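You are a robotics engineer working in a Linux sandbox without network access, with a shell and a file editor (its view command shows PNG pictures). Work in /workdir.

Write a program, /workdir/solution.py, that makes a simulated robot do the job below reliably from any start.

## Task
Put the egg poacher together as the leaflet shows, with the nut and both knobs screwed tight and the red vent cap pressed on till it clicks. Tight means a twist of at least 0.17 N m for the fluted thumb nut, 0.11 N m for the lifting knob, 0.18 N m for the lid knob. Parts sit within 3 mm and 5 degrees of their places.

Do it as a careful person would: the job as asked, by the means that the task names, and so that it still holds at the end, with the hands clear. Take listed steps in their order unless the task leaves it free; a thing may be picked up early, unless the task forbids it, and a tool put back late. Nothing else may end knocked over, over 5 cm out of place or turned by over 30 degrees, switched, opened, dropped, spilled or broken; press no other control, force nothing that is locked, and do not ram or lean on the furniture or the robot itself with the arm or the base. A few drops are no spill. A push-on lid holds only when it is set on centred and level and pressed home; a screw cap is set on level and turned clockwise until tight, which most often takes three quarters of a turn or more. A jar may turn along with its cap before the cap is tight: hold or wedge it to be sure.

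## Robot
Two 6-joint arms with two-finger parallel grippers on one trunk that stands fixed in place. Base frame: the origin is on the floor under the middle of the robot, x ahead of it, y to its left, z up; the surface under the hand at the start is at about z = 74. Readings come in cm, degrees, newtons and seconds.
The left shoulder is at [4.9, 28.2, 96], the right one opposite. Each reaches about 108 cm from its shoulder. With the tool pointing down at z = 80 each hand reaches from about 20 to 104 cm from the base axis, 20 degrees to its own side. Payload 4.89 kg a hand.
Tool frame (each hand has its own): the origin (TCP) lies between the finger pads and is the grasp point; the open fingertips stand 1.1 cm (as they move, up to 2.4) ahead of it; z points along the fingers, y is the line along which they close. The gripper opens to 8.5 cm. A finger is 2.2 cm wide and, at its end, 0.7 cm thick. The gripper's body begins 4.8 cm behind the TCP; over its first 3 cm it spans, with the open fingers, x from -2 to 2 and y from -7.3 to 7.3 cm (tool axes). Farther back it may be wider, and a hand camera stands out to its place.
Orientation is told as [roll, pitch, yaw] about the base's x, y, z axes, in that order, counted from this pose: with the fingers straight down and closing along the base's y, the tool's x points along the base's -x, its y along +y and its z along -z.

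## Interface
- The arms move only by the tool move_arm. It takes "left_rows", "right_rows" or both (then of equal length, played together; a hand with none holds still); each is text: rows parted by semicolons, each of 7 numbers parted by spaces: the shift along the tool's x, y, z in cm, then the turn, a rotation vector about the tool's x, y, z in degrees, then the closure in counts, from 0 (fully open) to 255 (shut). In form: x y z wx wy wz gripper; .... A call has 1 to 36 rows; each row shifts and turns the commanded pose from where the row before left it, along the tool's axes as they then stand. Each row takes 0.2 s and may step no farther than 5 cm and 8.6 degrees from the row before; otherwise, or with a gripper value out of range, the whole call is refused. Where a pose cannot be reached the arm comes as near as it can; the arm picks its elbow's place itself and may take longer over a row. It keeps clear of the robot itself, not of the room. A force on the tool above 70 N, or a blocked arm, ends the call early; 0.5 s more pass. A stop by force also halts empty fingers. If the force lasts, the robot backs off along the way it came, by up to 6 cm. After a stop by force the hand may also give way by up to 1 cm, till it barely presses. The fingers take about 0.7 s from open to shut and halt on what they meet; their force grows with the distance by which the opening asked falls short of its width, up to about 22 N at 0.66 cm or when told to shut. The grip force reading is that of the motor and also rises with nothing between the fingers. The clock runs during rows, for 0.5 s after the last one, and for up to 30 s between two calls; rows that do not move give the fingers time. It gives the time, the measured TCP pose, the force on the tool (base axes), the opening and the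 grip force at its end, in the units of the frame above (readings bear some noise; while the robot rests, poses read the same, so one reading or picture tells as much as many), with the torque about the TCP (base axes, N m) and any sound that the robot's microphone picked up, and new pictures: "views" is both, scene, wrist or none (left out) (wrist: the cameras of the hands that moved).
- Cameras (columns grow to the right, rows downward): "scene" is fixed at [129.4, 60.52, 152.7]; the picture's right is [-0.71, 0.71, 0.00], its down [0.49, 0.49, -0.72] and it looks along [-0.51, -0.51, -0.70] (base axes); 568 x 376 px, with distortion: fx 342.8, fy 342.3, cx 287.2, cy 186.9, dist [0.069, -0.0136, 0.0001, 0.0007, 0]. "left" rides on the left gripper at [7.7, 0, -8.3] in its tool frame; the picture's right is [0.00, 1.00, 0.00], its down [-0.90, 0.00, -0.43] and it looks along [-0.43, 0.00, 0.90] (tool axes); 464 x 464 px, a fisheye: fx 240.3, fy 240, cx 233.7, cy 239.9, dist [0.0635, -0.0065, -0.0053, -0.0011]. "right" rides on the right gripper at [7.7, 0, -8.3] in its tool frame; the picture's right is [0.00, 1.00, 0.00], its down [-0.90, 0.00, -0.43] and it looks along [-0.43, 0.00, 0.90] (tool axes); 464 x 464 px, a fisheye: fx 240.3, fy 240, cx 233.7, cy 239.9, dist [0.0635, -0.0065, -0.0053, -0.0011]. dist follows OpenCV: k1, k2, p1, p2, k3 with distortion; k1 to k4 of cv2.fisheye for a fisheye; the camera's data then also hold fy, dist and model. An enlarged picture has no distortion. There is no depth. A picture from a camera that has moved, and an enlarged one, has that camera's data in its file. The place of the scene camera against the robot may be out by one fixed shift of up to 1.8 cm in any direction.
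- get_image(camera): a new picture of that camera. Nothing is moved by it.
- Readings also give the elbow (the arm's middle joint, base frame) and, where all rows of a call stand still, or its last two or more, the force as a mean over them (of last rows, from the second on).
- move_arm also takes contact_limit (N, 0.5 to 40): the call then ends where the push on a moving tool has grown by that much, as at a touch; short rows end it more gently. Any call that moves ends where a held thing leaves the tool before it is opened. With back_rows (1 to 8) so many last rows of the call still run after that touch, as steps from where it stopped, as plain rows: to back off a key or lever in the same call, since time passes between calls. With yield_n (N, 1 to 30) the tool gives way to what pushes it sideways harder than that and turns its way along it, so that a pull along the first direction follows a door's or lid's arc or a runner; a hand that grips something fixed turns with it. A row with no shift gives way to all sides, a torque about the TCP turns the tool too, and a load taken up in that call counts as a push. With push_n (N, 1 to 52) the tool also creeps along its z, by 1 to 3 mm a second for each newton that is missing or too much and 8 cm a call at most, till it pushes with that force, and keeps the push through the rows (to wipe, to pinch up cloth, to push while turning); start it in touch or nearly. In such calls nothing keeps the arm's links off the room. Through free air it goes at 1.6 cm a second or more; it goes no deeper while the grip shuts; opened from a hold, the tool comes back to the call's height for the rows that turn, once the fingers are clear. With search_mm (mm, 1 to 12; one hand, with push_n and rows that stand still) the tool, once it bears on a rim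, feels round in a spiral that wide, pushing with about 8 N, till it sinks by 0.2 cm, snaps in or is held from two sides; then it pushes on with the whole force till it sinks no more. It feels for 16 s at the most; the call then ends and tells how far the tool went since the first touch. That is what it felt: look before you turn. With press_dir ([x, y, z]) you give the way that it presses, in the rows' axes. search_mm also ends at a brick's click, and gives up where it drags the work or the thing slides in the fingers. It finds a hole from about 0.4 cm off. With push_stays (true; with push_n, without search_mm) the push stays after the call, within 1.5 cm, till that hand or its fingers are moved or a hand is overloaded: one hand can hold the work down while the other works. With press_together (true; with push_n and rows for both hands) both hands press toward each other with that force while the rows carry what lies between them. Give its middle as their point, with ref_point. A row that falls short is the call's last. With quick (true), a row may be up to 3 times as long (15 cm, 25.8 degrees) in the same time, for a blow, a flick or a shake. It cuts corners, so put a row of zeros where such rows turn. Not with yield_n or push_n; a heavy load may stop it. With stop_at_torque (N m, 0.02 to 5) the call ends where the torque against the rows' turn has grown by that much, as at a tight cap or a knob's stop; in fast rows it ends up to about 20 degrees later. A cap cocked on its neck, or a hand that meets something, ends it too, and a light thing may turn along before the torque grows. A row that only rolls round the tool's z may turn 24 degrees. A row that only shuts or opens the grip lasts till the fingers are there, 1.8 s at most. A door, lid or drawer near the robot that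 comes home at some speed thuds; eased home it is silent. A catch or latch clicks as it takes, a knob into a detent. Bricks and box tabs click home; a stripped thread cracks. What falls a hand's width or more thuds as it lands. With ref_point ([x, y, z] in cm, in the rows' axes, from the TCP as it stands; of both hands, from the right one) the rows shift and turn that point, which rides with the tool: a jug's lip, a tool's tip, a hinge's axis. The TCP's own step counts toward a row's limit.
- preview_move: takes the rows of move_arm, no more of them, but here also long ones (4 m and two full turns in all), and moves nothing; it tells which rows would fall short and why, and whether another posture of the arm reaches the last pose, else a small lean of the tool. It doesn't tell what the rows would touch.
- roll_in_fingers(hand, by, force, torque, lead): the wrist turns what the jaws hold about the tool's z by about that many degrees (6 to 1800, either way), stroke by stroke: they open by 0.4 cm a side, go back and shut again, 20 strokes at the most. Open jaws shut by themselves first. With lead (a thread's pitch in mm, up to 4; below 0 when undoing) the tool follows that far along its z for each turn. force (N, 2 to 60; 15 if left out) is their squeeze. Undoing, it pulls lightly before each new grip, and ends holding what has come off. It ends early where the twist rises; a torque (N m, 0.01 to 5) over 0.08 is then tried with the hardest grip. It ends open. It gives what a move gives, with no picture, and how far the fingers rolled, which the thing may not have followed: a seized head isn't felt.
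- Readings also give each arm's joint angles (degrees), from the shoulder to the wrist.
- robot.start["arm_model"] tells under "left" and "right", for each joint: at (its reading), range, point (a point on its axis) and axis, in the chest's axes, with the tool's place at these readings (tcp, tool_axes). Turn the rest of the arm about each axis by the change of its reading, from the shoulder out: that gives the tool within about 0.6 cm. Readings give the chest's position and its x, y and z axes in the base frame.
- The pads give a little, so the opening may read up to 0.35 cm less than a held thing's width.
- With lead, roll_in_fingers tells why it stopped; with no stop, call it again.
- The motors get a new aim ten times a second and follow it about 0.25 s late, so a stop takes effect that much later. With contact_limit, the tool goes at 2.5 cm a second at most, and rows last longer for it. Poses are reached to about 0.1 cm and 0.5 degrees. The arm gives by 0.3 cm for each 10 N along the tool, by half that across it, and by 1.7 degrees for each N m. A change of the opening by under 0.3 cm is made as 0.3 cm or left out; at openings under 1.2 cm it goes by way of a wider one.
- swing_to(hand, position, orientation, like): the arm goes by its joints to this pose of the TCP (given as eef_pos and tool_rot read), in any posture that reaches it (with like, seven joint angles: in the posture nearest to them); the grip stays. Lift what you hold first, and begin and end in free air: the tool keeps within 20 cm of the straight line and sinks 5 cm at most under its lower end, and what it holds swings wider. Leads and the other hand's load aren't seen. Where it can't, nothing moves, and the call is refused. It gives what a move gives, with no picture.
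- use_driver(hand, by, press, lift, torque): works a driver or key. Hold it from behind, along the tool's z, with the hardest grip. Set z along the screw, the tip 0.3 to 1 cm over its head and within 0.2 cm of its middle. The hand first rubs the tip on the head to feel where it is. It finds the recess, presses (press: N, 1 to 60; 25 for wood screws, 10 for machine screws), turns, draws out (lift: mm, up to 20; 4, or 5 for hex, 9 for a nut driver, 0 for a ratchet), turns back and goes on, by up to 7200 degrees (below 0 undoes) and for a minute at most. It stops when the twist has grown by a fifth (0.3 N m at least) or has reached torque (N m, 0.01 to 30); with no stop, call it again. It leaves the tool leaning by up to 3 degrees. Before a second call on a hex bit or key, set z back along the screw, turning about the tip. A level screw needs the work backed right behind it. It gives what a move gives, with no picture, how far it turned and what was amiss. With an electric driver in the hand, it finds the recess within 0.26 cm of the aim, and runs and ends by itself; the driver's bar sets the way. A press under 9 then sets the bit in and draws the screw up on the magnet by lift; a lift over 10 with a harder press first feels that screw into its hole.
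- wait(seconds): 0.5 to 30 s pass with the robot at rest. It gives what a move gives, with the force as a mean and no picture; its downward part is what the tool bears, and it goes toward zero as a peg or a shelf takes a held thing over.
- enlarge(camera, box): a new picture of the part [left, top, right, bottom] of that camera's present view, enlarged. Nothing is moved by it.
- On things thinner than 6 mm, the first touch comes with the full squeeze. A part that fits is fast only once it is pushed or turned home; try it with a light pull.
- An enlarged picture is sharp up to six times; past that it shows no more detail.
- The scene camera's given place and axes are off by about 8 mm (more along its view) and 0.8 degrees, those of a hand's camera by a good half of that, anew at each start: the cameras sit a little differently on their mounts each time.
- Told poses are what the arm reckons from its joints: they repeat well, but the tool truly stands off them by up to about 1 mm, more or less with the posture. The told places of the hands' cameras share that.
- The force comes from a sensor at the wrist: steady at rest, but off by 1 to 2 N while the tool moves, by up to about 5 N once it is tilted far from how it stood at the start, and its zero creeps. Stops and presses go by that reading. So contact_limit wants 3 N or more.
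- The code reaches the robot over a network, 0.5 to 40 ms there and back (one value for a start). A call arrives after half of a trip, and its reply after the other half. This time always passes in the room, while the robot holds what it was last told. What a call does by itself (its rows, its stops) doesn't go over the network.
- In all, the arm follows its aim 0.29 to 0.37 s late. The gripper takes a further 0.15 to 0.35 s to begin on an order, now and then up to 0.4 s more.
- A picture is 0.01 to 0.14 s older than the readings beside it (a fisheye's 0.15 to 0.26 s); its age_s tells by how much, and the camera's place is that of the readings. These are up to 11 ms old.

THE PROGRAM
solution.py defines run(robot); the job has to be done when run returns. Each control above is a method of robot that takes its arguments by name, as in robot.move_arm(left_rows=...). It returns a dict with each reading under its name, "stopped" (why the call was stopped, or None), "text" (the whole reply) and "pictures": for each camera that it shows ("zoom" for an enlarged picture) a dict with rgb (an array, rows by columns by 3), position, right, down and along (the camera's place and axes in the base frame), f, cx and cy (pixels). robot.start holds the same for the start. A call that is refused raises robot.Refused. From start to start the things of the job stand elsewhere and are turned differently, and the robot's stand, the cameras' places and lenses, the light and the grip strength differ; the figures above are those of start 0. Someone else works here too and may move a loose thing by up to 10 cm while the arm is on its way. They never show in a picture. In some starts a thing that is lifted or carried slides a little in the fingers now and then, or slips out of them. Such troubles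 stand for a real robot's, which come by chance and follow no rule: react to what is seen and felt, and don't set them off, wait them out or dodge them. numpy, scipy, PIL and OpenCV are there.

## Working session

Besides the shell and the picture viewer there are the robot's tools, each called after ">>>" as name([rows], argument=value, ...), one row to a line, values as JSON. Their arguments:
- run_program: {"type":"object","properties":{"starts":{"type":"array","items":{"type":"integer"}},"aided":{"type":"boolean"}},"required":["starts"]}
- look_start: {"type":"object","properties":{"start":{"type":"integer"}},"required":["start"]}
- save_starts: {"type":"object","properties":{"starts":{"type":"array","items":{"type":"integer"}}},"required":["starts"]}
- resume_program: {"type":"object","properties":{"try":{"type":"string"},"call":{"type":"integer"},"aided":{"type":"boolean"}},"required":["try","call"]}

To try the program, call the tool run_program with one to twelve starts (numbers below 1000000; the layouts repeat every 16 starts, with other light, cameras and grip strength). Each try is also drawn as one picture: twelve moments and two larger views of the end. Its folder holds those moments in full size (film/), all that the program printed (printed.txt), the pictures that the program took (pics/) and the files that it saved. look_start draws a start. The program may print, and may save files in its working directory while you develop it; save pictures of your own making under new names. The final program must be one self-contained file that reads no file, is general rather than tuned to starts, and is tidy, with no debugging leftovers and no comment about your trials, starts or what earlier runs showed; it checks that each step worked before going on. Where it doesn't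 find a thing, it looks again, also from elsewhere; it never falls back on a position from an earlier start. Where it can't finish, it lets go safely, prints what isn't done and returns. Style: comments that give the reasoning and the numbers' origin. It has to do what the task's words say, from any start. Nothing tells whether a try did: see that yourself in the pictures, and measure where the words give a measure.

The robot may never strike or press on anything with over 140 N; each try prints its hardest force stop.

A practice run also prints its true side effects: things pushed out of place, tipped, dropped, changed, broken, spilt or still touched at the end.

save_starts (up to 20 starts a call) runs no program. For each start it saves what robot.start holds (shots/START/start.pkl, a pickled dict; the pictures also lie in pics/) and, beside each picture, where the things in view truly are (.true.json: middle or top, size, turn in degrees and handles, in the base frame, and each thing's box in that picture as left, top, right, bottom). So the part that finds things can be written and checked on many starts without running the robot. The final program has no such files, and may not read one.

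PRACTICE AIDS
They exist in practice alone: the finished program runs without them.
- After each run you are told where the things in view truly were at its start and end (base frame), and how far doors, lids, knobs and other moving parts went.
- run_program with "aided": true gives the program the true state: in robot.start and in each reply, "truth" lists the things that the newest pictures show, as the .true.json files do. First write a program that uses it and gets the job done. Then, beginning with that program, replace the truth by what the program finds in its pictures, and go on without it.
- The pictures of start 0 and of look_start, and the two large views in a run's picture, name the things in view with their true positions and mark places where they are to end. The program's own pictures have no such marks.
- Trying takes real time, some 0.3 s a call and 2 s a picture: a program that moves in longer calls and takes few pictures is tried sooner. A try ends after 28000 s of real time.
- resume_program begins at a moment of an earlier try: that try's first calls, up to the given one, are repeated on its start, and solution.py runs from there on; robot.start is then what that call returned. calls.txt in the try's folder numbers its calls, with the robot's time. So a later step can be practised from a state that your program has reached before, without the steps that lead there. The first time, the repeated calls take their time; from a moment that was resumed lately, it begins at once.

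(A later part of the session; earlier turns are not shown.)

```bash
cd /workdir; cat src/30_view.py src/35_find.py
```

```text
# ----------------------------------------------------------------------------
# Pictures, and fitting a shape's edges to them
# ----------------------------------------------------------------------------

def sample(image, uv):
    """The image's values at these pixels; uv is rows x columns x 2."""
    return cv2.remap(image, uv.astype(np.float32), None, cv2.INTER_LINEAR, borderMode=cv2.BORDER_REPLICATE)


# An edge counts fully from this step in tone over two pixels; grain stays under half of it.
EDGE = 0.12


def edge_field(tones, blur):
    """Each pixel's edge as a vector at twice the angle of its normal, so that
    it does not matter which side is the brighter. It is 1 long on the crest
    of any clear edge, however strong, and falls off beside it."""
    tones = cv2.GaussianBlur(tones, (0, 0), blur)
    du, dv = (cv2.Sobel(tones, -1, k, 1 - k, scale=blur / 8) for k in (1, 0))
    field = cv2.merge([(du * du - dv * dv).sum(2), 2 * (du * dv).sum(2)])
    power = np.hypot(field[..., 0], field[..., 1]) + 1e-9
    crest = cv2.dilate(power, np.ones((2 * math.ceil(1.5 * blur) + 1,) * 2, np.uint8))
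    return field * (np.tanh(crest * (2 / EDGE) ** 2) / np.sqrt(power * crest))[..., None]


def doubled(normals):
    u, v = normals.T
    return np.c_[u * u - v * v, 2 * u * v]


class View:
    """A picture with its camera. mount corrects the told place of the camera;
    blinds are (solid, pose) pairs that stand in front of it."""

    def __init__(self, picture, mount=np.eye(4), blinds=()):
        self.lens = {k: v for k, v in picture.items() if k != "rgb"}
        self.rgb = picture["rgb"]
        self.told = shift(*picture["position"])
        u, _, vt = np.linalg.svd(np.c_[picture["right"], picture["down"], picture["along"]])
        self.told[:3, :3] = u @ vt
        self.pose = self.told @ mount
        self.blinds = list(blinds)

    def pixels(self, points, pose=None):
        x, y, z = np.moveaxis(apply(inv(self.pose if pose is None else pose), points), -1, 0)
        lens = self.lens
        k = lens.get("dist")
        if lens.get("model") == "fisheye":
            r = np.hypot(x, y) + 1e-9
            angle = np.minimum(np.arctan2(r, z), 1.4)
            scale = angle * np.polyval([*k[::-1], 1], angle ** 2) / r
            a, b = x * scale, y * scale
        else:
            a, b = x / np.maximum(z, 1e-3), y / np.maximum(z, 1e-3)
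            if k is not None:
                r2 = np.minimum(a * a + b * b, 2.0)
                scale = np.polyval([k[4], k[1], k[0], 1], r2)
                a, b = (a * scale + 2 * k[2] * a * b + k[3] * (r2 + 2 * a * a),
                        b * scale + 2 * k[3] * a * b + k[2] * (r2 + 2 * b * b))
        return np.stack([lens["cx"] + lens["f"] * a, lens["cy"] + lens.get("fy", lens["f"]) * b], -1)

    def inside(self, uv, border=4):
        h, w = self.rgb.shape[:2]
        ok = (uv.min(-1) > border) & (uv[..., 0] < w - 1 - border) & (uv[..., 1] < h - 1 - border)
        if self.lens.get("model") == "fisheye":      # its corners are black
            ok &= np.hypot(uv[..., 0] - self.lens["cx"], uv[..., 1] - self.lens["cy"]) < 0.55 * w
        return ok

    def unhidden(self, points):
        seen = np.ones(len(points), bool)
        for solid, pose in self.blinds:
            back = inv(pose)
            seen[seen] = ~solid.hides(apply(back, points[seen]), apply(back, self.pose[:3, 3]), 0.12)
        return seen

    def pixel_size(self, point):
        return np.linalg.norm(point - self.pose[:3, 3]) / self.lens["f"]

    @cached_property
    def tones(self):
        """Brightness, redness and yellowness as logarithms, so that neither
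        exposure nor colour cast changes an edge's strength. The two colours
        count more, because wood grain and shadows are mostly brightness."""
        r, g, b = cv2.split(np.log(cv2.GaussianBlur(self.rgb.astype(np.float32), (0, 0), 0.7) + 25))
        return cv2.merge([(r + g + b) / 3, 1.5 * (r - g), 1.0 * (g - b)])

    def outline(self, shape, pose, count):
        """Up to count visible edge points of a part: in its own frame, as
        pixels, and the normals there."""
        eye = apply(inv(pose), self.pose[:3, 3])
        size = self.pixel_size(apply(pose, shape.middle))
        points, along = shape.edge_points(eye, min(2 * size, shape.radius / 12))
        shown = (points[:, 2] > shape.floor) | (tilt_of(pose) > 45)
        keep = np.nonzero(shown & self.inside(self.pixels(apply(pose, points))))[0]
        keep = keep[::len(keep) // (3 * count) + 1]
        keep = keep[shape.unhidden(points[keep], eye)]
        keep = keep[self.unhidden(apply(pose, points[keep]))]
        keep = keep[::len(keep) // count + 1]
        points, along = points[keep], along[keep]
        uv = self.pixels(apply(pose, points))
        way = self.pixels(apply(pose, points + 0.01 * along)) - uv
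        length = np.linalg.norm(way, axis=1)
        seen = length > 0.003 / size      # not seen end-on
        return points[seen], uv[seen], way[seen, ::-1] * [1, -1] / length[seen, None]

    def edges_near(self, uv, normals, reach):
        """Per point: how far along its normal the best edge lies, and its strength."""
        steps = np.arange(-reach - 1.5, reach + 1.6, 0.5)
        line = uv[:, None] + steps[None, :, None] * normals[:, None]
        beside = normals[:, None, ::-1] * [1, -1]
        tones = sum(sample(self.tones, line + k * beside) for k in (-2, -1, 0, 1, 2)) / 5
        step = np.linalg.norm(tones[:, 4:] - tones[:, :-4], axis=2)
        mid, before, after = step[:, 1:-1], step[:, :-2], step[:, 2:]
        at = steps[3:-3]
        merit = np.sqrt(mid) * np.exp(-0.5 * (at / (0.7 * reach)) ** 2) * ((mid >= before) & (mid > after))
        i, k = np.arange(len(uv)), merit.argmax(1)
        a, b, c = before[i, k], mid[i, k], after[i, k]
        offset = at[k] + 0.25 * np.clip((a - c) / np.minimum(a - 2 * b + c, -1e-6), -1, 1)
        return offset, b * (merit[i, k] > 0)


# The ways in which a pose may stray when a part is fitted: each column is a
# shift and turn in the part's frame, one sigma long. The last is about its axis.
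UPRIGHT = np.diag([2, 2, 0, 0, 0, 10.0])
ANY_HEIGHT = np.diag([2, 2, 1, 0, 0, 10.0])
ANY_POSE = np.diag([0.5, 0.5, 0.5, 2.5, 2.5, 5])
# Until the nut holds it, the handle droops by 3 degrees over the bracket's end.
DROOPING = np.c_[[0, 0, 0.2, 0, 3, 0], UPRIGHT]


def on_the_level(pose):
    """UPRIGHT for a part in any attitude: it slides and turns on the level plane."""
    return np.kron(np.eye(2), pose[:3, :3].T) @ UPRIGHT


def ranked(shape, views, poses, span, grain, count=160, plane=np.eye(2, 3)):
    """Slides each pose by up to span cm over a plane, in steps of grain, to
    where its outline best meets the pictures' edges. The best come first."""
    axis = np.arange(-math.ceil(span / grain), math.ceil(span / grain) + 1) * grain
    moves = np.array([(a, b) for a in axis for b in axis if math.hypot(a, b) <= span + grain / 2]) @ plane
    scores = np.zeros((len(poses), len(moves)))
    for view in views:
        field = edge_field(view.tones, max(1.0, 0.7 * grain / view.pixel_size(apply(poses[0], shape.middle))))
        for k, pose in enumerate(poses):
            points, _, normals = view.outline(shape, pose, count)
            if len(points):
                moved = view.pixels(apply(pose, points)[None] + moves[:, None])
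                met = np.maximum((sample(field, moved) * doubled(normals)).sum(2), 0) - 0.1
                scores[k] += (met * view.inside(moved)).sum(1) / max(len(points), count / 2)
    return [shift(*moves[scores[k].argmax()]) @ poses[k] for k in np.argsort(-scores.max(1), kind="stable")]


def search(shape, views, poses, span, grain, count=160):
    return ranked(shape, views, poses, span, grain, count)[0]


def edge_terms(shape, view, pose, reach, count=500):
    """One picture's share in a fit: how far each edge lies from the outline
    (pixels), its weight, and how that changes with the part's and with the
    camera's pose."""
    points, uv, normals = view.outline(shape, pose, count)
    if len(points) < 8:
        return np.zeros(0), np.zeros(0), np.zeros((0, 6)), np.zeros((0, 6))
    offset, strength = view.edges_near(uv, normals, reach)
    placed, probes = apply(pose, points), [nudge(d) for d in np.eye(6) * 0.01]
    by_part = [((view.pixels(apply(pose @ d, points)) - uv) * normals).sum(1) / 0.01 for d in probes]
    by_camera = [((view.pixels(placed, view.pose @ d) - uv) * normals).sum(1) / 0.01 for d in probes]
    return offset, np.clip(2 * strength / EDGE - 0.6, 0, 1), np.array(by_part).T, np.array(by_camera).T


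def robust_step(offset, weight, slopes, reach, strayed):
    """A Gauss-Newton step, in sigmas, that ignores stray edges and keeps near the prior."""
    step = np.zeros(len(strayed))
    for share in (0.8, 0.5, 0.3, 0.25, 0.25):
        # Neighbouring points share their errors, so each counts as 1.5 px uncertain.
        w = weight / (1 + ((offset - slopes @ step) / (share * reach)) ** 2) ** 2 / 1.5 ** 2
        step = np.linalg.solve(slopes.T @ (slopes * w[:, None]) + np.eye(len(step)), slopes.T @ (w * offset) - strayed)
    return step


def fit(shape, views, pose, leeway=UPRIGHT, reaches=(8, 5, 3.5, 2.5, 2.5)):
    """Refines a pose; also gives the share of the outline that lies on edges."""
    first, strayed = pose, np.zeros(leeway.shape[1])
    for reach in reaches:
        offset, weight, slopes, _ = map(np.concatenate, zip(*(edge_terms(shape, v, pose, reach) for v in views)))
        if len(offset) < 20:
            return first, 0.0
        # The shape's own errors do not average out: a picture is worth some 40 points.
        step = robust_step(offset, weight * min(1, 40 * len(views) / len(offset)), slopes @ leeway, reach, strayed)
        pose, strayed = pose @ nudge(leeway @ step), strayed + step
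    return pose, float(np.mean(weight * (abs(offset - slopes @ leeway @ step) < 1.3)))


def agreement(shape, views, pose):
    """The share of the outline that lies on edges, with the pose as it is."""
    return fit(shape, views, pose, 0 * UPRIGHT, [2.5])[1]


def evidence(shape, views, pose):
    """The length of outline that lies on edges, less the length that doesn't, and
    their share: of two poses that both fit, this prefers the one that explains more.
    The bore counts threefold, since it alone tells a part's foot from its top."""
    met, weights = [np.zeros(1)], [np.ones(1)]
    for view in views:
        # Views from different postures disagree by up to a millimetre.
        points, uv, normals = view.outline(shape, fit(shape, [view], pose, np.eye(6, 3) * 0.1, (5, 3))[0], 9999)
        if len(points):
            offset, strength = view.edges_near(uv, normals, 2.5)
            met.append(np.clip(2 * strength / EDGE - 0.6, 0, 1) * (abs(offset) < 1.5))
            weights.append(1 + 2 * (np.hypot(points[:, 0], points[:, 1]) < 0.6))
    met, weights = np.concatenate(met), np.concatenate(weights)
    return float(weights @ (2 * met - 1)), float(met.mean())


def near_and_far(view, pose, distances=(0, -0.8, 0.8, -1.6, 1.6, -2.4, 2.4)):
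    """The pose moved along the line of sight; if not told, by as much as a
    camera may be out along its view before it is calibrated."""
    way = pose[:3, 3] - view.pose[:3, 3]
    return [shift(*(way * far / np.linalg.norm(way))) @ pose for far in distances]


def fit_mount(shape, views, pose):
    """Finds the camera's error on its mount from several views of one part
    that stood still. Gives the mount, the part's pose and the share on edges."""
    # The stated errors of a hand camera, which are larger along its view.
    sigma = np.r_[ANY_HEIGHT.diagonal(), 0.5, 0.5, 1.5, 0.6, 0.6, 0.6]
    # Each view is first fitted alone, since the error moves it by many pixels.
    own = [fit(shape, [v], search(shape, [v], near_and_far(v, pose), 2.0, 0.1), ANY_POSE) for v in views]
    seen = [inv(v.pose) @ p for v, (p, _) in zip(views, own)]
    mount, strayed = np.eye(4), np.zeros(12)
    for _ in range(4):
        rows = []
        for view, local in zip(views, seen):
            trial = copy.copy(view)
            trial.pose = view.told @ mount
            points, uv, normals = view.outline(shape, view.pose @ local, 200)
            now = trial.pixels(apply(pose, points))
            moved = [trial.pixels(apply(pose @ nudge(d), points)) for d in np.eye(6) * 0.01]
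            moved += [trial.pixels(apply(pose, points), trial.pose @ nudge(d)) for d in np.eye(6) * 0.01]
            slopes = np.array([((m - now) * normals).sum(1) / 0.01 for m in moved]).T
            rows.append((((uv - now) * normals).sum(1), slopes))
        offset, slopes = map(np.concatenate, zip(*rows))
        step = robust_step(offset, np.ones(len(offset)), slopes * sigma, 200, strayed)
        pose, mount, strayed = pose @ nudge((step * sigma)[:6]), mount @ nudge((step * sigma)[6:]), strayed + step
    for reach in (7, 5, 4, 3):
        for view in views:
            view.pose = view.told @ mount
        offset, weight, a, b = map(np.concatenate, zip(*(edge_terms(shape, v, pose, reach) for v in views)))
        step = robust_step(offset, weight, np.c_[a, b] * sigma, reach, strayed)
        pose, mount, strayed = pose @ nudge((step * sigma)[:6]), mount @ nudge((step * sigma)[6:]), strayed + step
    for view in views:
        view.pose = view.told @ mount
    return mount, pose, float(np.mean(weight * (abs(offset) < 1.5)))


# ----------------------------------------------------------------------------
# Finding parts: first by colour and size from above, then by their edges
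# ----------------------------------------------------------------------------

# Redness and yellowness against those of the wooden table, as View.tones measures them.
HUES = {"table": (0, 0), "grey": (-0.31, -0.12), "yellow": (-0.12, 0.37), "blue": (-0.74, -0.45), "red": (0.82, -0.09)}
HUE_OF = {CUP: "yellow", LIFTING_KNOB: "blue", CAP: "red"}
CELL = 0.3               # cm; the side of a square of the map from above
GRAIN = 0.15             # the wood is up to this much lighter or darker than its mean, as a logarithm
WIDEST_LOOK = 48         # degrees from straight down; farther out the parts' sides hide their tops

Sighting = namedtuple("Sighting", "score kind pose")


def about_middle(kind, angle):
    """The turn of a part on the spot: about its axis, or the handle's middle."""
    x = kind.shape.middle[0] if kind is HANDLE else 0
    return level(x, 0, 0, angle) @ shift(-x)


@lru_cache(maxsize=None)
def stencils(kind):
    """A part's widest level from above: its height, and for each turn that
    matters the turn, the cells that the part covers and a band around them."""
    top = kind.shape.solids[0].corners[:, 2].max()
    solids = [s for s in kind.shape.solids if abs(s.corners[:, 2].max() - top) < 0.1]
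    half = math.ceil((kind.shape.radius + 2) / CELL)
    angles = {HANDLE: range(0, 180, 6), TRIVET: range(0, 120, 6), PLATE: range(0, 90, 10)}.get(kind, [0])
    result = []
    for angle in angles:
        pose = shift(-kind.shape.middle[0] * (kind is HANDLE)) @ about_middle(kind, angle)
        cover = np.zeros((2 * half + 1,) * 2, np.uint8)
        for solid in solids:
            corners = np.rint(apply(pose, solid.corners)[:, :2] / CELL * 0.97).astype(np.int32) + half
            cv2.fillConvexPoly(cover, cv2.convexHull(corners), 1)
        for x, y, _, radius in HOLE_DISCS * (kind is PLATE):
            middle = np.rint(apply(pose, (x, y, 0))[:2] / CELL).astype(int) + half
            cv2.circle(cover, middle, round(radius / CELL), 0, -1)
        away = cv2.distanceTransform(1 - cover, cv2.DIST_L2, 3) * CELL
        band = (away > 0.5) & (away < 1.4)
        result.append((pose, (cover / cover.sum()).astype(np.float32), (band / band.sum()).astype(np.float32)))
    return top, result


class HueMap:
    """A picture's colours, sorted into the known hues and redrawn from above.
    What the known parts cover is left out."""

    def __init__(self, view, table, known=()):
        self.view, self.table = view, table
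        self.free = np.ones(view.rgb.shape[:2], np.float32)
        for solid, pose in view.blinds + [(solid, part.pose) for part in known for solid in part.kind.shape.solids]:
            corners = view.pixels(apply(pose, solid.corners))
            if view.inside(corners).any():
                outline = cv2.convexHull(corners.astype(np.int32))
                cv2.fillConvexPoly(self.free, outline, 0)
                cv2.polylines(self.free, [outline], True, 0, 5 if known else 1)
        reach = (view.pose[2, 3] - table) * math.tan(math.radians(WIDEST_LOOK))
        self.xs, self.ys = (np.arange(c - reach, c + reach, CELL) for c in view.pose[:2, 3])
        tones, inside, free = self.redrawn(0)
        # The table is the reddest of the large things in view.
        colours = tones[inside & free, 1:]
        self.wood = np.median(colours[colours[:, 0] > np.percentile(colours[:, 0], 35)], 0)

    def redrawn(self, height):
        """For each cell of the level at this height: its tones, whether it is in the picture, and whether free."""
        x, y = np.meshgrid(self.xs, self.ys)
        uv = self.view.pixels(np.stack([x, y, np.full(x.shape, self.table + height)], -1))
        return sample(self.view.tones, uv), self.view.inside(uv), sample(self.free, uv) > 0.9

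    def patches(self, kind, height, fallen):
        """The cells that may show this part, and those that may lie around it."""
        tones, inside, free = self.redrawn(height)
        nearest = np.argmin([np.linalg.norm(tones[..., 1:] - self.wood - hue, axis=2) for hue in HUES.values()], 0)
        own, table = ((nearest == list(HUES).index(name)) & inside & free
                      for name in (HUE_OF.get(kind, "grey"), "table"))
        if not fallen:
            return own, table
        if kind in HUE_OF:
            return own, ~own
        if not kind.girth:
            return own, table | inside & ~free
        # Chrome mirrors the wood, and the table's gloss is grey too. But a small
        # part stands out from what is around it by more than the grain does.
        brightness = (40 * tones[..., 0]).astype(np.uint8)
        odd = np.clip(cv2.absdiff(brightness, cv2.medianBlur(brightness, 25)) / 40 / GRAIN - 1, 0, 1) * free
        return odd * inside, (1 - odd) * inside

    def sightings(self, kind, count, fallen=False):
        """The likeliest places of a part: its own hue with table all round it.
        A fallen one may also lie beside other parts or, if it is coloured, on them."""
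        height, turns = stencils(kind)
        own, around = np.float32(self.patches(kind, height, fallen))
        scores = np.array([cv2.filter2D(own, -1, cover, borderType=cv2.BORDER_CONSTANT)
                           * cv2.filter2D(around, -1, band, borderType=cv2.BORDER_CONSTANT)
                           for _, cover, band in turns])
        best, found = scores.max(0), []
        for _ in range(count):
            row, col = np.unravel_index(best.argmax(), best.shape)
            pose = shift(self.xs[col], self.ys[row], self.table) @ turns[scores[:, row, col].argmax()][0]
            found.append(Sighting(float(best[row, col]), kind, pose))
            cv2.circle(best, (int(col), int(row)), round(max(1.5 * kind.shape.radius, 3) / CELL), 0, -1)
        return found


def locate(kind, views, pose, span, sweep=0.0, leeway=UPRIGHT):
    """Fits a part that lies within span cm and sweep degrees of pose."""
    shape, leeway = kind.shape, leeway if kind.period or tilt_of(pose) > 45 else leeway[:, :-1]
    grain = max(span / 14, shape.radius / 45)
    # Long or three-armed things meet no edge until their turn is nearly right.
    turns = np.arange(-12, 13, 3) if sweep and kind in (HANDLE, TRIVET, PLATE, HANDLED_PAN, FILLED_PLATE) else [0]
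    found = search(shape, views, [pose @ about_middle(kind, a) for a in turns], span, grain)
    # Where little of the part shows, the search may be misled by what stands around it.
    searched, kept = fit(shape, views, found, leeway), fit(shape, views, pose, leeway)
    pose, share = searched if searched[1] > kept[1] + 0.03 else kept
    if grain > 0.15:         # so coarse a search may have laid one edge of a rim on the other
        finer = fit(shape, views, search(shape, views, [pose], 0.45, 0.05), leeway, (3, 2.5))
        pose, share = finer if finer[1] > share else (pose, share)
    if not (sweep > 12 and kind.period):
        return pose, share
    if kind is HANDLE:      # only its holes tell its two ends apart
        turned = [pose @ about_middle(kind, 180)] * (sweep >= 180)
    else:
        half = min(sweep, kind.period / 2)
        sectors = np.array_split(np.linspace(-half, half, math.ceil(half) + 1), math.ceil(half / 20))
        fine = shape.radius / 70
        turned = [search(kind.marks, views, [pose @ turn(z=a) for a in sector], fine, fine, 80) for sector in sectors]
    fits = [(pose, share)] + [fit(shape, views, p, leeway) for p in turned]
    return max(fits, key=lambda result: result[1] + agreement(kind.marks, views, result[0]))


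def identify(kind, view, pose):
    """Fits a sighting in a picture whose camera may be uncalibrated."""
    pose = search(kind.shape, [view], near_and_far(view, pose), 1.5, max(0.1, kind.shape.radius / 45), 80)
    return locate(kind, [view], pose, 0.8, 180, ANY_HEIGHT)


def attitudes(kind):
    """The turns about its middle in which a part may land. A wide one falls flat or onto something,
    the handle also on its side; a small one may lie any way up, and its spin hardly shows."""
    tilts = range(0, 181, 30) if kind.girth else (0, 15, 30, 45)
    spins = [0] if kind.girth or kind is LID else range(0, min(kind.period, 180), 6)
    turns = [kind.shape.about_middle(z=spin) @ kind.shape.about_middle(x=90) for spin in spins if kind is HANDLE]
    for tilt, spin in itertools.product(tilts, spins):
        for way in np.linspace(0, 2 * np.pi, max(1, round(16 * math.sin(math.radians(tilt)))), endpoint=False):
            tipped = kind.shape.about_middle(tilt * math.cos(way), tilt * math.sin(way))
            turns.append(tipped @ kind.shape.about_middle(z=spin))
    return turns


def coarse_grain(kind):
    return float(np.clip(kind.shape.radius / 8, 0.15, 0.5))


def guesses(kind, views, middle, span, floor):
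    """The attitudes and places near middle that best match the pictures; upright and the handle's
    side are always among them. floor is the level on which the part rests, or None if not known."""
    poses = [shift(*middle - kind.shape.middle) @ attitude for attitude in attitudes(kind)]
    if floor is not None:
        poses = [kind.shape.resting(pose, floor) for pose in poses]
    found = ranked(kind.whole, views, poses, span, coarse_grain(kind), 80)
    steady = [next(pose for pose in found if abs(tilt_of(pose) - tilt) < 1) for tilt in [0] + [90] * (kind is HANDLE)]
    return found[:6 if kind.girth else 3] + steady


def climb(kind, views, pose, far=0.0):
    """Fits a part in any attitude: finds its distance from the first camera to within
    far cm, and then follows the edges uphill in ever smaller steps of height and turn."""
    shape, grain = kind.whole, coarse_grain(kind)
    poses = near_and_far(views[0], pose, np.arange(-far, far + 0.1, 2 * grain))
    pose = search(shape, views, poses, 2 * grain, grain, 80)
    for step in np.maximum(grain * np.array([1, 1, 0.7, 0.7, 0.5, 0.3, 0.2]), 0.06):
        turns = np.vstack([np.eye(3), -np.eye(3)]) * math.degrees(1.5 * step / shape.radius)
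        poses = [raised(pose, z) for z in (0, step, -step)] + [pose @ shape.about_middle(*t) for t in turns]
        pose = search(shape, views, poses, 2 * step, step, 80)
    return fit(shape, views, pose, ANY_POSE)


def find_leaflet(views, table):
    """The leaflet stands between the arms and faces away from the robot."""
    poses = [level(x, y, table, yaw) for x in range(30, 85, 12) for y in range(-24, 37, 12) for yaw in (-6, 0, 6)]
    pose = search(LEAFLET.shape, views, poses, 9, 1.0, 60)
    return search(LEAFLET.shape, views, [pose @ turn(z=a) for a in range(-6, 7)], 2, 0.4)
```

```bash
cd /workdir; cat src/80_job.py
```

```text
# ----------------------------------------------------------------------------
# The job
# ----------------------------------------------------------------------------

# The stud's radius, height over the seat and pitch (cm) are measured; tight (N m) is the task's. The
# trivet and the lid would turn along, so they are pressed down (N) while the thread runs and as it tightens.
Thread = namedtuple("Thread", "radius height pitch tight running_push tightening_push")
# seats are poses in the frame of the part named by on. The part is brought in
# rise cm above its seat and can first touch entry cm above it. It is in if it
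# comes to rest between the heights rests: one that is well past its entry slides
# home by itself, and one that goes deeper has caught and swung in the fingers.
Step = namedtuple("Step", "kind on seats rise entry rests thread", defaults=[(-0.35, 0.55), None])


def any_turn(x, z):
    return [level(x, 0, z, a) for a in ALL_ROUND]


CUP_STEP = Step(CUP, PLATE, [level(0, 0, -2.3, a) @ shift(HOLE_RING) for a in HOLES], 8.0, 3.2)
STEPS = [
    Step(HANDLE, PAN, [HANDLE_SEAT], 4.5, 2.4),
    Step(NUT, PAN, any_turn(13.6, 6.2), 3.5, 0.8, (0.4, 1.0), Thread(0.3, 0.8, 0.11, 0.17, 2, 2)),
    Step(TRIVET, PAN, [level(0, 0, 0.4, a) for a in (0, 120, 240)], 8.5, 6.7),
    Step(PLATE, TRIVET, [level(0, 0, 3.25, a) for a in (0, 90, 180, 270)], 5.5, 3.4),
    Step(LIFTING_KNOB, PLATE, any_turn(0, 1.85), 4.0, 0.8, (0.4, 1.0), Thread(0.395, 0.7, 0.12, 0.11, 8, 18)),
    CUP_STEP, CUP_STEP, CUP_STEP, CUP_STEP,
    Step(LID, PAN, [level(0, 0, 6.3, VENT)], 4.0, 0.9, (-0.35, 0.25)),
    Step(GUARD, LID, any_turn(0, 4.82), 5.0, 2.1),
    Step(LID_KNOB, LID, any_turn(0, 6.02), 4.0, 0.9, (0.3, 1.0), Thread(0.39, 0.88, 0.12, 0.18, 11, 24)),
    Step(CAP, LID, any_turn(6.0, 3.02), 4.0, 1.1, (-0.2, 0.45)),
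]
STEP_OF = {step.kind: step for step in STEPS}
SEATED = 0.25            # cm; the task allows 0.3
MOST_SLIDE = 0.45        # cm; a part that has slid farther is set down and taken anew
MOST_SHIFT, MOST_TURN = 0.15, 2.5        # half of what the task allows
SIDE_STEP = 0.12         # cm; about what a chamfer makes up for
SIDE_STEPS = [(0, 0), (0, 0), (1, 0), (-1, 0), (0, 1), (0, -1), (0, 0), (1, 1), (-1, -1), (1, -1), (-1, 1)]
ROLL_A_ROW = 20          # degrees; 24 are allowed
HARD_GRIP = 3.0          # the cost from which a grip is so strained that the part is better swept nearer
ATTEMPTS = 14           # at one step, counting its checks
TABLE = 74.0             # the stated height; the survey measures it


class Fitter(Handler):
    def place_of(self, kind):
        """Where a part sits in the finished poacher."""
        step = STEP_OF.get(kind)
        return self.place_of(step.on) @ step.seats[0] if step else self.the(PAN).pose

    def goal_of(self, step):
        poses = self.place_of(step.on) @ np.array(step.seats)
        taken = [rider.pose for rider in self.the(step.on).riders if rider.kind is step.kind]
        free = np.array([pose for pose in poses if all(flat_gap(pose, other) > 2 for other in taken)])
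        return Goal(free, raised(free, step.rise), [g for g in step.kind.grips if g.fits], step.thread is not None)

    def shut_in(self, kind):
        """The loose parts that this one, in its place, would touch or make hard to grip."""
        later = self.supposing([p for p in self.parts if p.kind is not kind] + [Part(kind, self.place_of(kind))])
        for part in self.parts:
            if part.loose and part.kind is not kind:
                apart = later.the(kind).distance(apply(part.pose, part.kind.shape.corners)).min()
                if apart < 1.5 or (apart < 15 and later.ease(part) > max(2.5, self.ease(part) + 0.3)):
                    yield part

    def aside(self, part):
        return self.detour(part, part.pose, self.goal_of(STEP_OF[part.kind]))

    def next_move(self, parts, goal):
        """The next move that brings one of parts toward the goal: the part to move,
        the move, and whether it ends at the goal."""
        moves = [(part, move, True) for part in parts if (move := self.direct(part, part.pose, goal))]
        moves = moves or [(part, move, False) for part in parts if (move := self.detour(part, part.pose, goal))]
        if moves:
            return min(moves, key=lambda option: option[1].cost)
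        for other in sorted(self.parts, key=lambda other: flat_gap(other.pose, parts[0].pose)):
            if other.loose and other is not parts[0] and flat_gap(other.pose, parts[0].pose) < 30:
                without = self.supposing([part for part in self.parts if part is not other])
                if without.ease(parts[0]) < np.inf and (move := self.aside(other)):
                    return other, move, False
        return parts[0], self.stand(parts[0], self.takes(parts[0])), False

    def fetch(self, kind, goal):
        """Takes a part with a grip that suits the goal; gives the hand and the pose to go to."""
        for _ in range(8):
            self.put_right()
            part, move, final = self.next_move([part for part in self.parts if part.kind is kind and part.loose], goal)
            self.take(part, move)
            if final:
                return move.hand, move.goal
            self.put_down(move.hand, move.goal)
        raise Trouble(f"the {kind.name} could not be brought within reach")

    def make_room(self, kind):
        """Moves away the loose parts that this one would shut in."""
        for part in list(self.shut_in(kind)):
            if move := self.aside(part):
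                self.take(part, move)
                self.put_down(move.hand, move.goal)

    def sweep_in(self):
        """While the handle is still loose, pushes into reach with it what lies too far off."""
        for part in self.parts:
            while (part.loose and part.kind not in (HANDLE, TRIVET) and part.swept < 3
                   and self.ease_alone(part, part.pose) > HARD_GRIP and (goal := self.sweeps(part))):
                part.swept += 1
                hand, start = self.fetch(HANDLE, goal)
                stroke = goal.entries[self.goal_costs(hand, hand.part, hand.grip, goal).argmin()] @ inv(start)
                self.touch_down(hand, start)
                # It glides just over the table, so as to catch even a flat part.
                hand.line(raised(hand.pose, 0.12 - GIVE[2] * hand.push), still=1)
                hand.line(stroke @ hand.aim, 0.4, contact_limit=2 * TOUCH)
                part.pose, part.lost = stroke @ part.pose, True
                hand.line(shift(*-0.15 * stroke[:3, 3]) @ raised(hand.aim, 0.3), 0.5)
                hand.line(hand.aim @ shift(z=-BACK_OFF))
                self.park(hand, False)
                self.put_right()

    def look_pose(self, hand, kind, hover):
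        """From where the hand sees the seat. The handle hides the pins below it and
        the lid the whole pan, so these two are held to one side."""
        if kind is HANDLE:
            poses = np.array([hover @ shift(y=y) for y in (5, -5)])
        elif kind is LID:
            axis = level(*self.the(PAN).pose[:3, 3])
            aside = shift(*(-10 * hover[:3, 0] * [1, 1, 0] + 8 * UP)) @ hover
            poses = np.array([axis @ turn(z=a) @ inv(axis) @ aside for a in sorted(range(-180, 180, 30), key=abs)])
        else:
            return hover
        costs = self.pose_costs(hand, poses, hand.opening, [hand.part], self.load_of(hand))
        return poses[np.argmin(costs + 0.15 * np.arange(len(poses)))]

    def find_stud(self, hand, thread, seat):
        """A thread must be met within 0.15 cm, so the seat is corrected by a close-up of its stud alone."""
        shape = Shape([stud(thread.radius, 0, thread.height)], floor=-1)
        views = [hand.close_up(apply(seat, shape.corners))]
        found, share = fit(shape, views, search(shape, views, [seat], 0.45, 0.03), np.eye(6, 2) * 0.1, (3, 2.5))
        return found if share > 0.5 else seat

    def insert(self, hand, step, seat):
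        """Lines the held part up with its seat by sight, and lowers it in; what catches is tried again."""
        part, kind, base = hand.part, step.kind, self.the(step.on)
        for _ in range(6):
            self.travel(hand, self.look_pose(hand, kind, raised(base.pose @ seat @ hand.hold, step.rise)))
            if self.see_hold(hand) > MOST_SLIDE:
                raise Trouble(f"the {kind.name} has slid in the fingers")
            before = base.pose
            focus = (base.pose @ seat)[:3, 3] + min(step.entry, 2.4) * UP
            self.measure(hand, base, 1.0, 0, None if step.thread or step.on is PAN else focus)
            if kind is LID:      # the bit of rim in view only shows that the pan is still there
                base.move(before)
            goal = self.find_stud(hand, step.thread, base.pose @ seat) if step.thread else base.pose @ seat
            goal = shift(*part.allowance) @ goal
            if kind in (HANDLE, LID):
                self.travel(hand, raised(goal @ hand.hold, step.rise))
            left = self.lower(hand, goal, step.entry + 0.4)
            if step.rests[0] < left < step.rests[1]:
                return
            self.allow_for_catch(hand)
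            hand.line(raised(hand.pose, step.rise - left), 0.5)
        raise Trouble(f"the {kind.name} does not go in")

    def allow_for_catch(self, hand):
        """A wall or a chamfer pushes the hand the way that the part should go. Without
        such a push, the next tries go once more by sight and then a little to each side."""
        part, pushed = hand.part, np.zeros(2) if hand.tare is None else (hand.force - hand.tare)[:2]
        part.catches += 1
        if np.linalg.norm(pushed) > 1.3 and np.linalg.norm(part.allowance) < 2.5 * SIDE_STEP:
            part.allowance = part.allowance + SIDE_STEP * pushed / np.linalg.norm(pushed)
        else:
            part.allowance = SIDE_STEP * np.array(SIDE_STEPS[part.catches % len(SIDE_STEPS)])

    def free_roll(self, hand, way):
        """How far the wrist can roll from here, clockwise (way 1) or back (-1)."""
        angles = np.arange(5, 340, 5)
        poses = np.array([hand.aim @ turn(z=way * a) for a in angles])
        q, ok = hand.arm.solve(poses)
        # Where the arm has little room already, it is enough not to lose any.
        room = self.arm_room(hand, q, hand.grip.opening, [hand.part])
        ok &= room > min(LEAST_ROOM, room[0] - 0.1)
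        return 5 * int(np.argmin(np.r_[ok, False]))

    def regrip(self, hand, tool):
        """Opens, rolls back as far as the wrist can by whole flats, and shuts again about tool."""
        period = hand.part.kind.period or 5
        unloaded = raised(hand.aim, GIVE[2] * hand.push)
        hand.play([unloaded])
        hand.move_fingers(hand.grip.opening)
        hand.tare = None
        angle = self.free_roll(hand, -1) // period * period
        rows = math.ceil(angle / ROLL_A_ROW)
        hand.play([hand.aim @ turn(z=-angle * k / rows) for k in range(1, rows + 1)], still=1)
        hand.settle(tool_pose(tool, yaw_of(hand.pose)))
        hand.tare, zero = hand.force, hand.torque[2]
        hand.move_fingers(0)
        self.check_hold(hand)
        return zero

    def start_thread(self, hand, thread):
        """The first stroke goes about the part's own axis, however it lies in the fingers."""
        # The fingers centre it between them; any offset seen that way is the camera's error.
        hand.hold = hand.hold @ shift(y=inv(hand.hold)[1, 3])
        axis = level(*hand.held_pose[:3, 3])
        first = raised(hand.aim, GIVE[2] * (hand.push - min(thread.running_push, 5)))
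        angles = np.arange(8, self.free_roll(hand, 1), 8)
        hand.play([first] + [axis @ level(0, 0, -thread.pitch * a / 360, -a) @ inv(axis) @ first for a in angles],
                  stop_at_torque=0.12)
        self.check_hold(hand)

    def screw(self, hand, thread):
        """Runs the held nut or knob down its thread, stroke by stroke, and tightens it."""
        part, lift = hand.part, hand.grip.hold[2, 3]
        x, y, height = hand.held_pose[:3, 3] + lift * UP
        home = (part.base.pose @ part.seat)[2, 3] + lift
        hand.hold = hand.grip.hold
        # Every thread is home within seven turns.
        for _ in range(16):
            zero = self.regrip(hand, (x, y, max(height, home)))
            pressed = raised(hand.aim, -GIVE[2] * thread.running_push)
            angle = self.free_roll(hand, 1)
            angles = np.linspace(0, angle, math.ceil(angle / ROLL_A_ROW) + 1)
            reply = hand.play([pressed] + [pressed @ level(0, 0, thread.pitch * a / 360, a) for a in angles],
                              stop_at_torque=min(0.65 * thread.tight, 0.09))
            height = hand.pose[2, 3]
            if reply["stopped"] or height < home + 0.05:
                if self.free_roll(hand, 1) < 45:
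                    zero = self.regrip(hand, (x, y, max(height, home)))
                if self.tighten(hand, thread, zero, (x, y, max(height, home))):
                    if height > home + SEATED + 0.1:
                        self.unscrew(hand, thread)
                        raise Trouble(f"the {part.kind.name} was stuck above its seat")
                    part.fast = True
                    return
        raise Trouble(f"the {part.kind.name} does not get tight")

    def unscrew(self, hand, thread):
        """Turns the held nut or knob back till it comes off."""
        hand.play([raised(hand.aim, GIVE[2] * hand.push)])
        hand.tare = None
        for _ in range(2):
            hand.call("roll_in_fingers", hand=hand.name, by=-1800, lead=-10 * thread.pitch, force=30)
            if hand.opening < hand.grip.width + 0.3:
                hand.part.part_from_base()
                hand.line(raised(hand.pose, 3), 0.5)
                return

    def tighten(self, hand, thread, zero, tool):
        """Turns on by small steps, reading the twist at rest, till it is well over
        the task's figure: the reading is uncertain by 0.03 N m."""
        aim = raised(hand.aim, GIVE[2] * (hand.push - thread.tightening_push))
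        twists = []
        for angle in range(0, 42, 3):
            hand.play([aim @ turn(z=angle)], still=2)
            twists.append(hand.torque[2] - zero)
            if twists[-1] > thread.tight + 0.06:
                return True
        if hand.part.kind is NUT and max(twists) > 0.1:
            return self.wring(hand, thread, tool)
        return max(twists) > thread.tight + 0.035

    def wring(self, hand, thread, tool):
        """On the smooth nut a weak grip slips little above the task's figure. But the nut creeps on
        under the slipping fingers, by about 1 degree or 0.01 N m for each 300 degrees of theirs.
        The pads relax as soon as the wrist halts, so only the higher readings tell the twist."""
        twists = []
        for _ in range(10):
            zero = self.regrip(hand, tool)
            aim = hand.aim
            for angle in range(15, self.free_roll(hand, 1) + 1, 15):
                hand.play([aim @ turn(z=angle)])
                twists.append(hand.torque[2] - zero)
                crept = 0.01 * 15 * len(twists) / 300
                if len(twists) >= 10 and np.percentile(twists, 80) + crept > thread.tight + 0.04:
                    return True
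        return False

    def press_cap(self, cap):
        """Presses the cap home with the shut fingertips, harder by steps, till it snaps on."""
        tip = cap.pose[:3, 3] + (tip_ahead(0) + CAP.shape.corners[:, 2].max()) * UP
        tools = np.array([tool_pose(tip, yaw) for yaw in ALL_ROUND])
        options = [(cost + gap(hand.pose, tool)[1] / 200 + flat_gap(hand.pose, tool) / 50, hand, tool)
                   for hand in self.hands for cost, tool in zip(self.pose_costs(hand, tools, 0, [cap]), tools)]
        _, hand, tool = min(options, key=lambda option: option[0])
        self.travel(hand, raised(tool, 4), 0)
        hand.settle(raised(tool, 1.8))
        hand.tare, hand.heard = hand.force, ""
        hand.line(raised(tool, -0.2), 0.1, contact_limit=TOUCH)
        # Push fits take up to 45 N, so a cap that bears more without a sound is on already.
        for _ in range(10):
            cap.fast = "snap" in hand.heard or "click" in hand.heard or hand.push > 48
            if cap.fast or hand.pose[2, 3] < tool[2, 3] - 0.6:
                break
            hand.line(raised(hand.aim, -GIVE[2] * min(10, 53 - hand.push)), 0.1, still=2)
        cap.fast &= abs(hand.pose[2, 3] - tool[2, 3]) < SEATED + 0.1
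        hand.line(raised(hand.pose, 4), 0.4)
        hand.tare = None

    def install(self, step):
        """Brings a part to its place and leaves it there."""
        if step.kind is HANDLE:
            self.sweep_in()
        if step.kind in (HANDLE, LID):
            self.make_room(step.kind)
        hand, place = self.fetch(step.kind, self.goal_of(step))
        part, base, seat = hand.part, self.the(step.on), inv(self.place_of(step.on)) @ place
        base.recount_turn(self.place_of(step.on))
        try:
            self.insert(hand, step, seat)
        except Trouble:
            # A trivet dropped over the pan may land in its place, where a search could hardly tell it from the floor.
            if step.kind is TRIVET and part.lost and flat_gap(part.pose, place) < 12:
                part.pose, part.lost = base.pose @ seat, False
                part.join(base, step.seats[0])
            raise
        part.join(base, seat if step.kind is CUP else step.seats[0])
        if step.thread:
            self.start_thread(hand, step.thread)
            self.screw(hand, step.thread)
        self.leave_seated(hand)

    def leave_seated(self, hand):
        part = hand.part
        self.let_go(hand, raised(hand.pose, BACK_OFF))
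        part.pose = part.base.pose @ part.seat

    def best_grip(self, part, poses, spins=False):
        """The hand and grip that can take a seated part through these poses."""
        goal = Goal(poses, raised(poses, BACK_OFF), [g for g in part.kind.grips if g.fits and g.cost < 0.8], spins)
        options = [(self.goal_costs(hand, part, grip, goal).max() + grip.cost + flat_gap(hand.pose, part.pose) / 50,
                    hand, grip) for hand in self.hands for grip in goal.grips]
        cost, hand, grip = min(options, key=lambda option: option[0])
        if cost == np.inf:
            raise Trouble(f"the {part.kind.name} can't be gripped where it sits")
        return hand, grip

    def finish(self, part):
        """Makes sure that a part sits as it should, and puts right what doesn't."""
        thread = STEP_OF[part.kind].thread
        for _ in range(5):
            correction = self.inspect(part)
            if thread and not part.fast:
                hand, grip = self.best_grip(part, part.pose[None], True)
                self.seize(part, hand, grip)
                hand.tare = hand.force
                self.screw(hand, thread)
                self.leave_seated(hand)
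            elif part.kind is CAP and not part.fast:
                self.press_cap(part)
            elif correction:
                self.adjust(part, correction)
            else:
                part.checked = True
                return
        raise Trouble(f"the {part.kind.name} does not sit as it should")

    def see_seated(self, hand, part):
        """Measures a fitted part and what it sits on; gives whether it is there."""
        kind, base, pan = part.kind, part.base, self.the(PAN)
        if self.the(LID).loose:
            self.measure(hand, pan, 1.0)
        if base is not pan:
            self.measure(hand, base, 1.0, 180 * (kind in (LIFTING_KNOB, LID_KNOB)))
        views = self.views_of(hand, part, 1.0)
        pose, _ = locate(kind, views, part.pose, 0.8, 180 if STEP_OF[kind].thread or kind is TRIVET else 10,
                         DROOPING if kind is HANDLE else UPRIGHT)
        there = shows(part, views, pose) and flat_gap(pose, base.pose @ part.seat) < 0.6
        if there:
            part.pose = level(*pose[:2, 3], part.pose[2, 3], yaw_of(pose))
        return there or part.fast and kind is not CAP        # a tight thread has been felt, and needs no picture

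    def inspect(self, part):
        """Looks at a fitted part from above, if need be from two sides. Gives the shift and turn that
        would set it straight, or None if it is. With a knob that is the part which it holds
        fast: tightening may have turned that along."""
        kind, base = part.kind, part.base
        judged = base if kind in (LIFTING_KNOB, LID_KNOB) else part
        point = judged.middle if kind is HANDLE else np.r_[judged.pose[:2, 3], judged.middle[2]]
        hand = self.go_to_see(point, 20 + judged.kind.shape.radius)
        if not (self.see_seated(hand, part)
                or self.see_seated(self.go_to_see(point, 20 + judged.kind.shape.radius, yaw_of(hand.pose) + 90), part)):
            part.part_from_base()
            part.lost = True
            raise Trouble(f"the {kind.name} is not in its place")
        if kind is CUP and self.correction(base):      # the cup has turned the plate
            self.the(LIFTING_KNOB).checked = False
        if kind in (TRIVET, PLATE, CUP):
            return self.correction(part, base.pose @ part.seat, kind is TRIVET)
        return self.correction(base) if judged is base else None

    def correction(self, part, place=None, shifts=True):
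        """The shift and turn that bring a part to its place, or None if they are small.
        A part that hangs in a hole or on a stud can only be turned."""
        place = self.place_of(part.kind) if place is None else place
        off = (place - part.pose)[:2, 3] * shifts
        angle = wrap(yaw_of(place) - yaw_of(part.pose), part.kind.period)
        return (off, angle) if abs(angle) > MOST_TURN or np.linalg.norm(off) > MOST_SHIFT else None

    def adjust(self, part, correction):
        """Grips a seated part, lifts it a little with what hangs on it, and sets it straight."""
        off, angle = correction
        shares = np.linspace(0, 1, math.ceil(abs(angle) / 15) + 2)
        poses = np.array([shift(*off * k) @ part.pose @ turn(z=angle * k) for k in shares])
        hand, grip = self.best_grip(part, poses)
        tools = poses @ grip.hold
        self.travel(hand, tools[0] @ shift(z=-BACK_OFF), grip.opening)
        self.grasp(hand, part, grip, tools[0])
        lifted = raised(tools, 0.25)
        hand.line(lifted[0], 0.1)
        hand.play([pose for a, b in zip(lifted, lifted[1:]) for pose in straight(a, b, 0.1, 5)], still=1)
        hand.line(tools[-1], 0.1, still=1, contact_limit=TOUCH + 2)
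        hand.move_fingers(grip.opening)
        hand.line(raised(hand.pose, BACK_OFF), 0.8)
        judged = part.base if STEP_OF[part.kind].thread else part
        judged.move(poses[-1] @ inv(part.pose) @ judged.pose)

    def to_do(self):
        """The leaflet's steps whose parts have not been seen to sit as they should, each with its part if it is on."""
        joined, steps = [part for part in self.parts if part.base], []
        for step in STEPS:
            part = next((part for part in joined if part.kind is step.kind), None)
            joined = [other for other in joined if other is not part]
            steps += [(step, part)] * (part is None or not part.checked)
        return steps

    def assemble(self):
        """Works through the leaflet; after any trouble it takes up the first open step again."""
        attempts, fewest = 0, len(STEPS)
        while steps := self.to_do():
            if len(steps) < fewest:
                attempts, fewest = 0, len(steps)
            (step, part), attempts = steps[0], attempts + 1
            if attempts > ATTEMPTS:
                raise Trouble(f"the {step.kind.name} could not be fitted")
            try:
                self.put_right()
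                if part and part.base:
                    self.finish(part)
                else:
                    self.install(step)
            except SETBACKS as trouble:
                print(f"Trying again, since {trouble}.")

    def clear_hands(self):
        """Lets go of what is still held, and takes the hands away."""
        for hand in self.hands:
            try:
                self.empty(hand)
                self.rest(hand)
            except Trouble:
                hand.line(hand.aim @ shift(z=-2 * BACK_OFF), contact_limit=2 * TOUCH)


def run(robot):
    fitter = Fitter([Hand(robot, name) for name in ("left", "right")], TABLE)
    try:
        try:
            fitter.survey()
        except SETBACKS as trouble:
            print(f"Looking over the table again, since {trouble}.")
            fitter.survey()
        fitter.assemble()
        print("The egg poacher is put together.")
    except SETBACKS as trouble:
        print(f"Stopped, since {trouble}. Not done:", ", ".join(step.kind.name for step, _ in fitter.to_do()))
    fitter.clear_hands()
```

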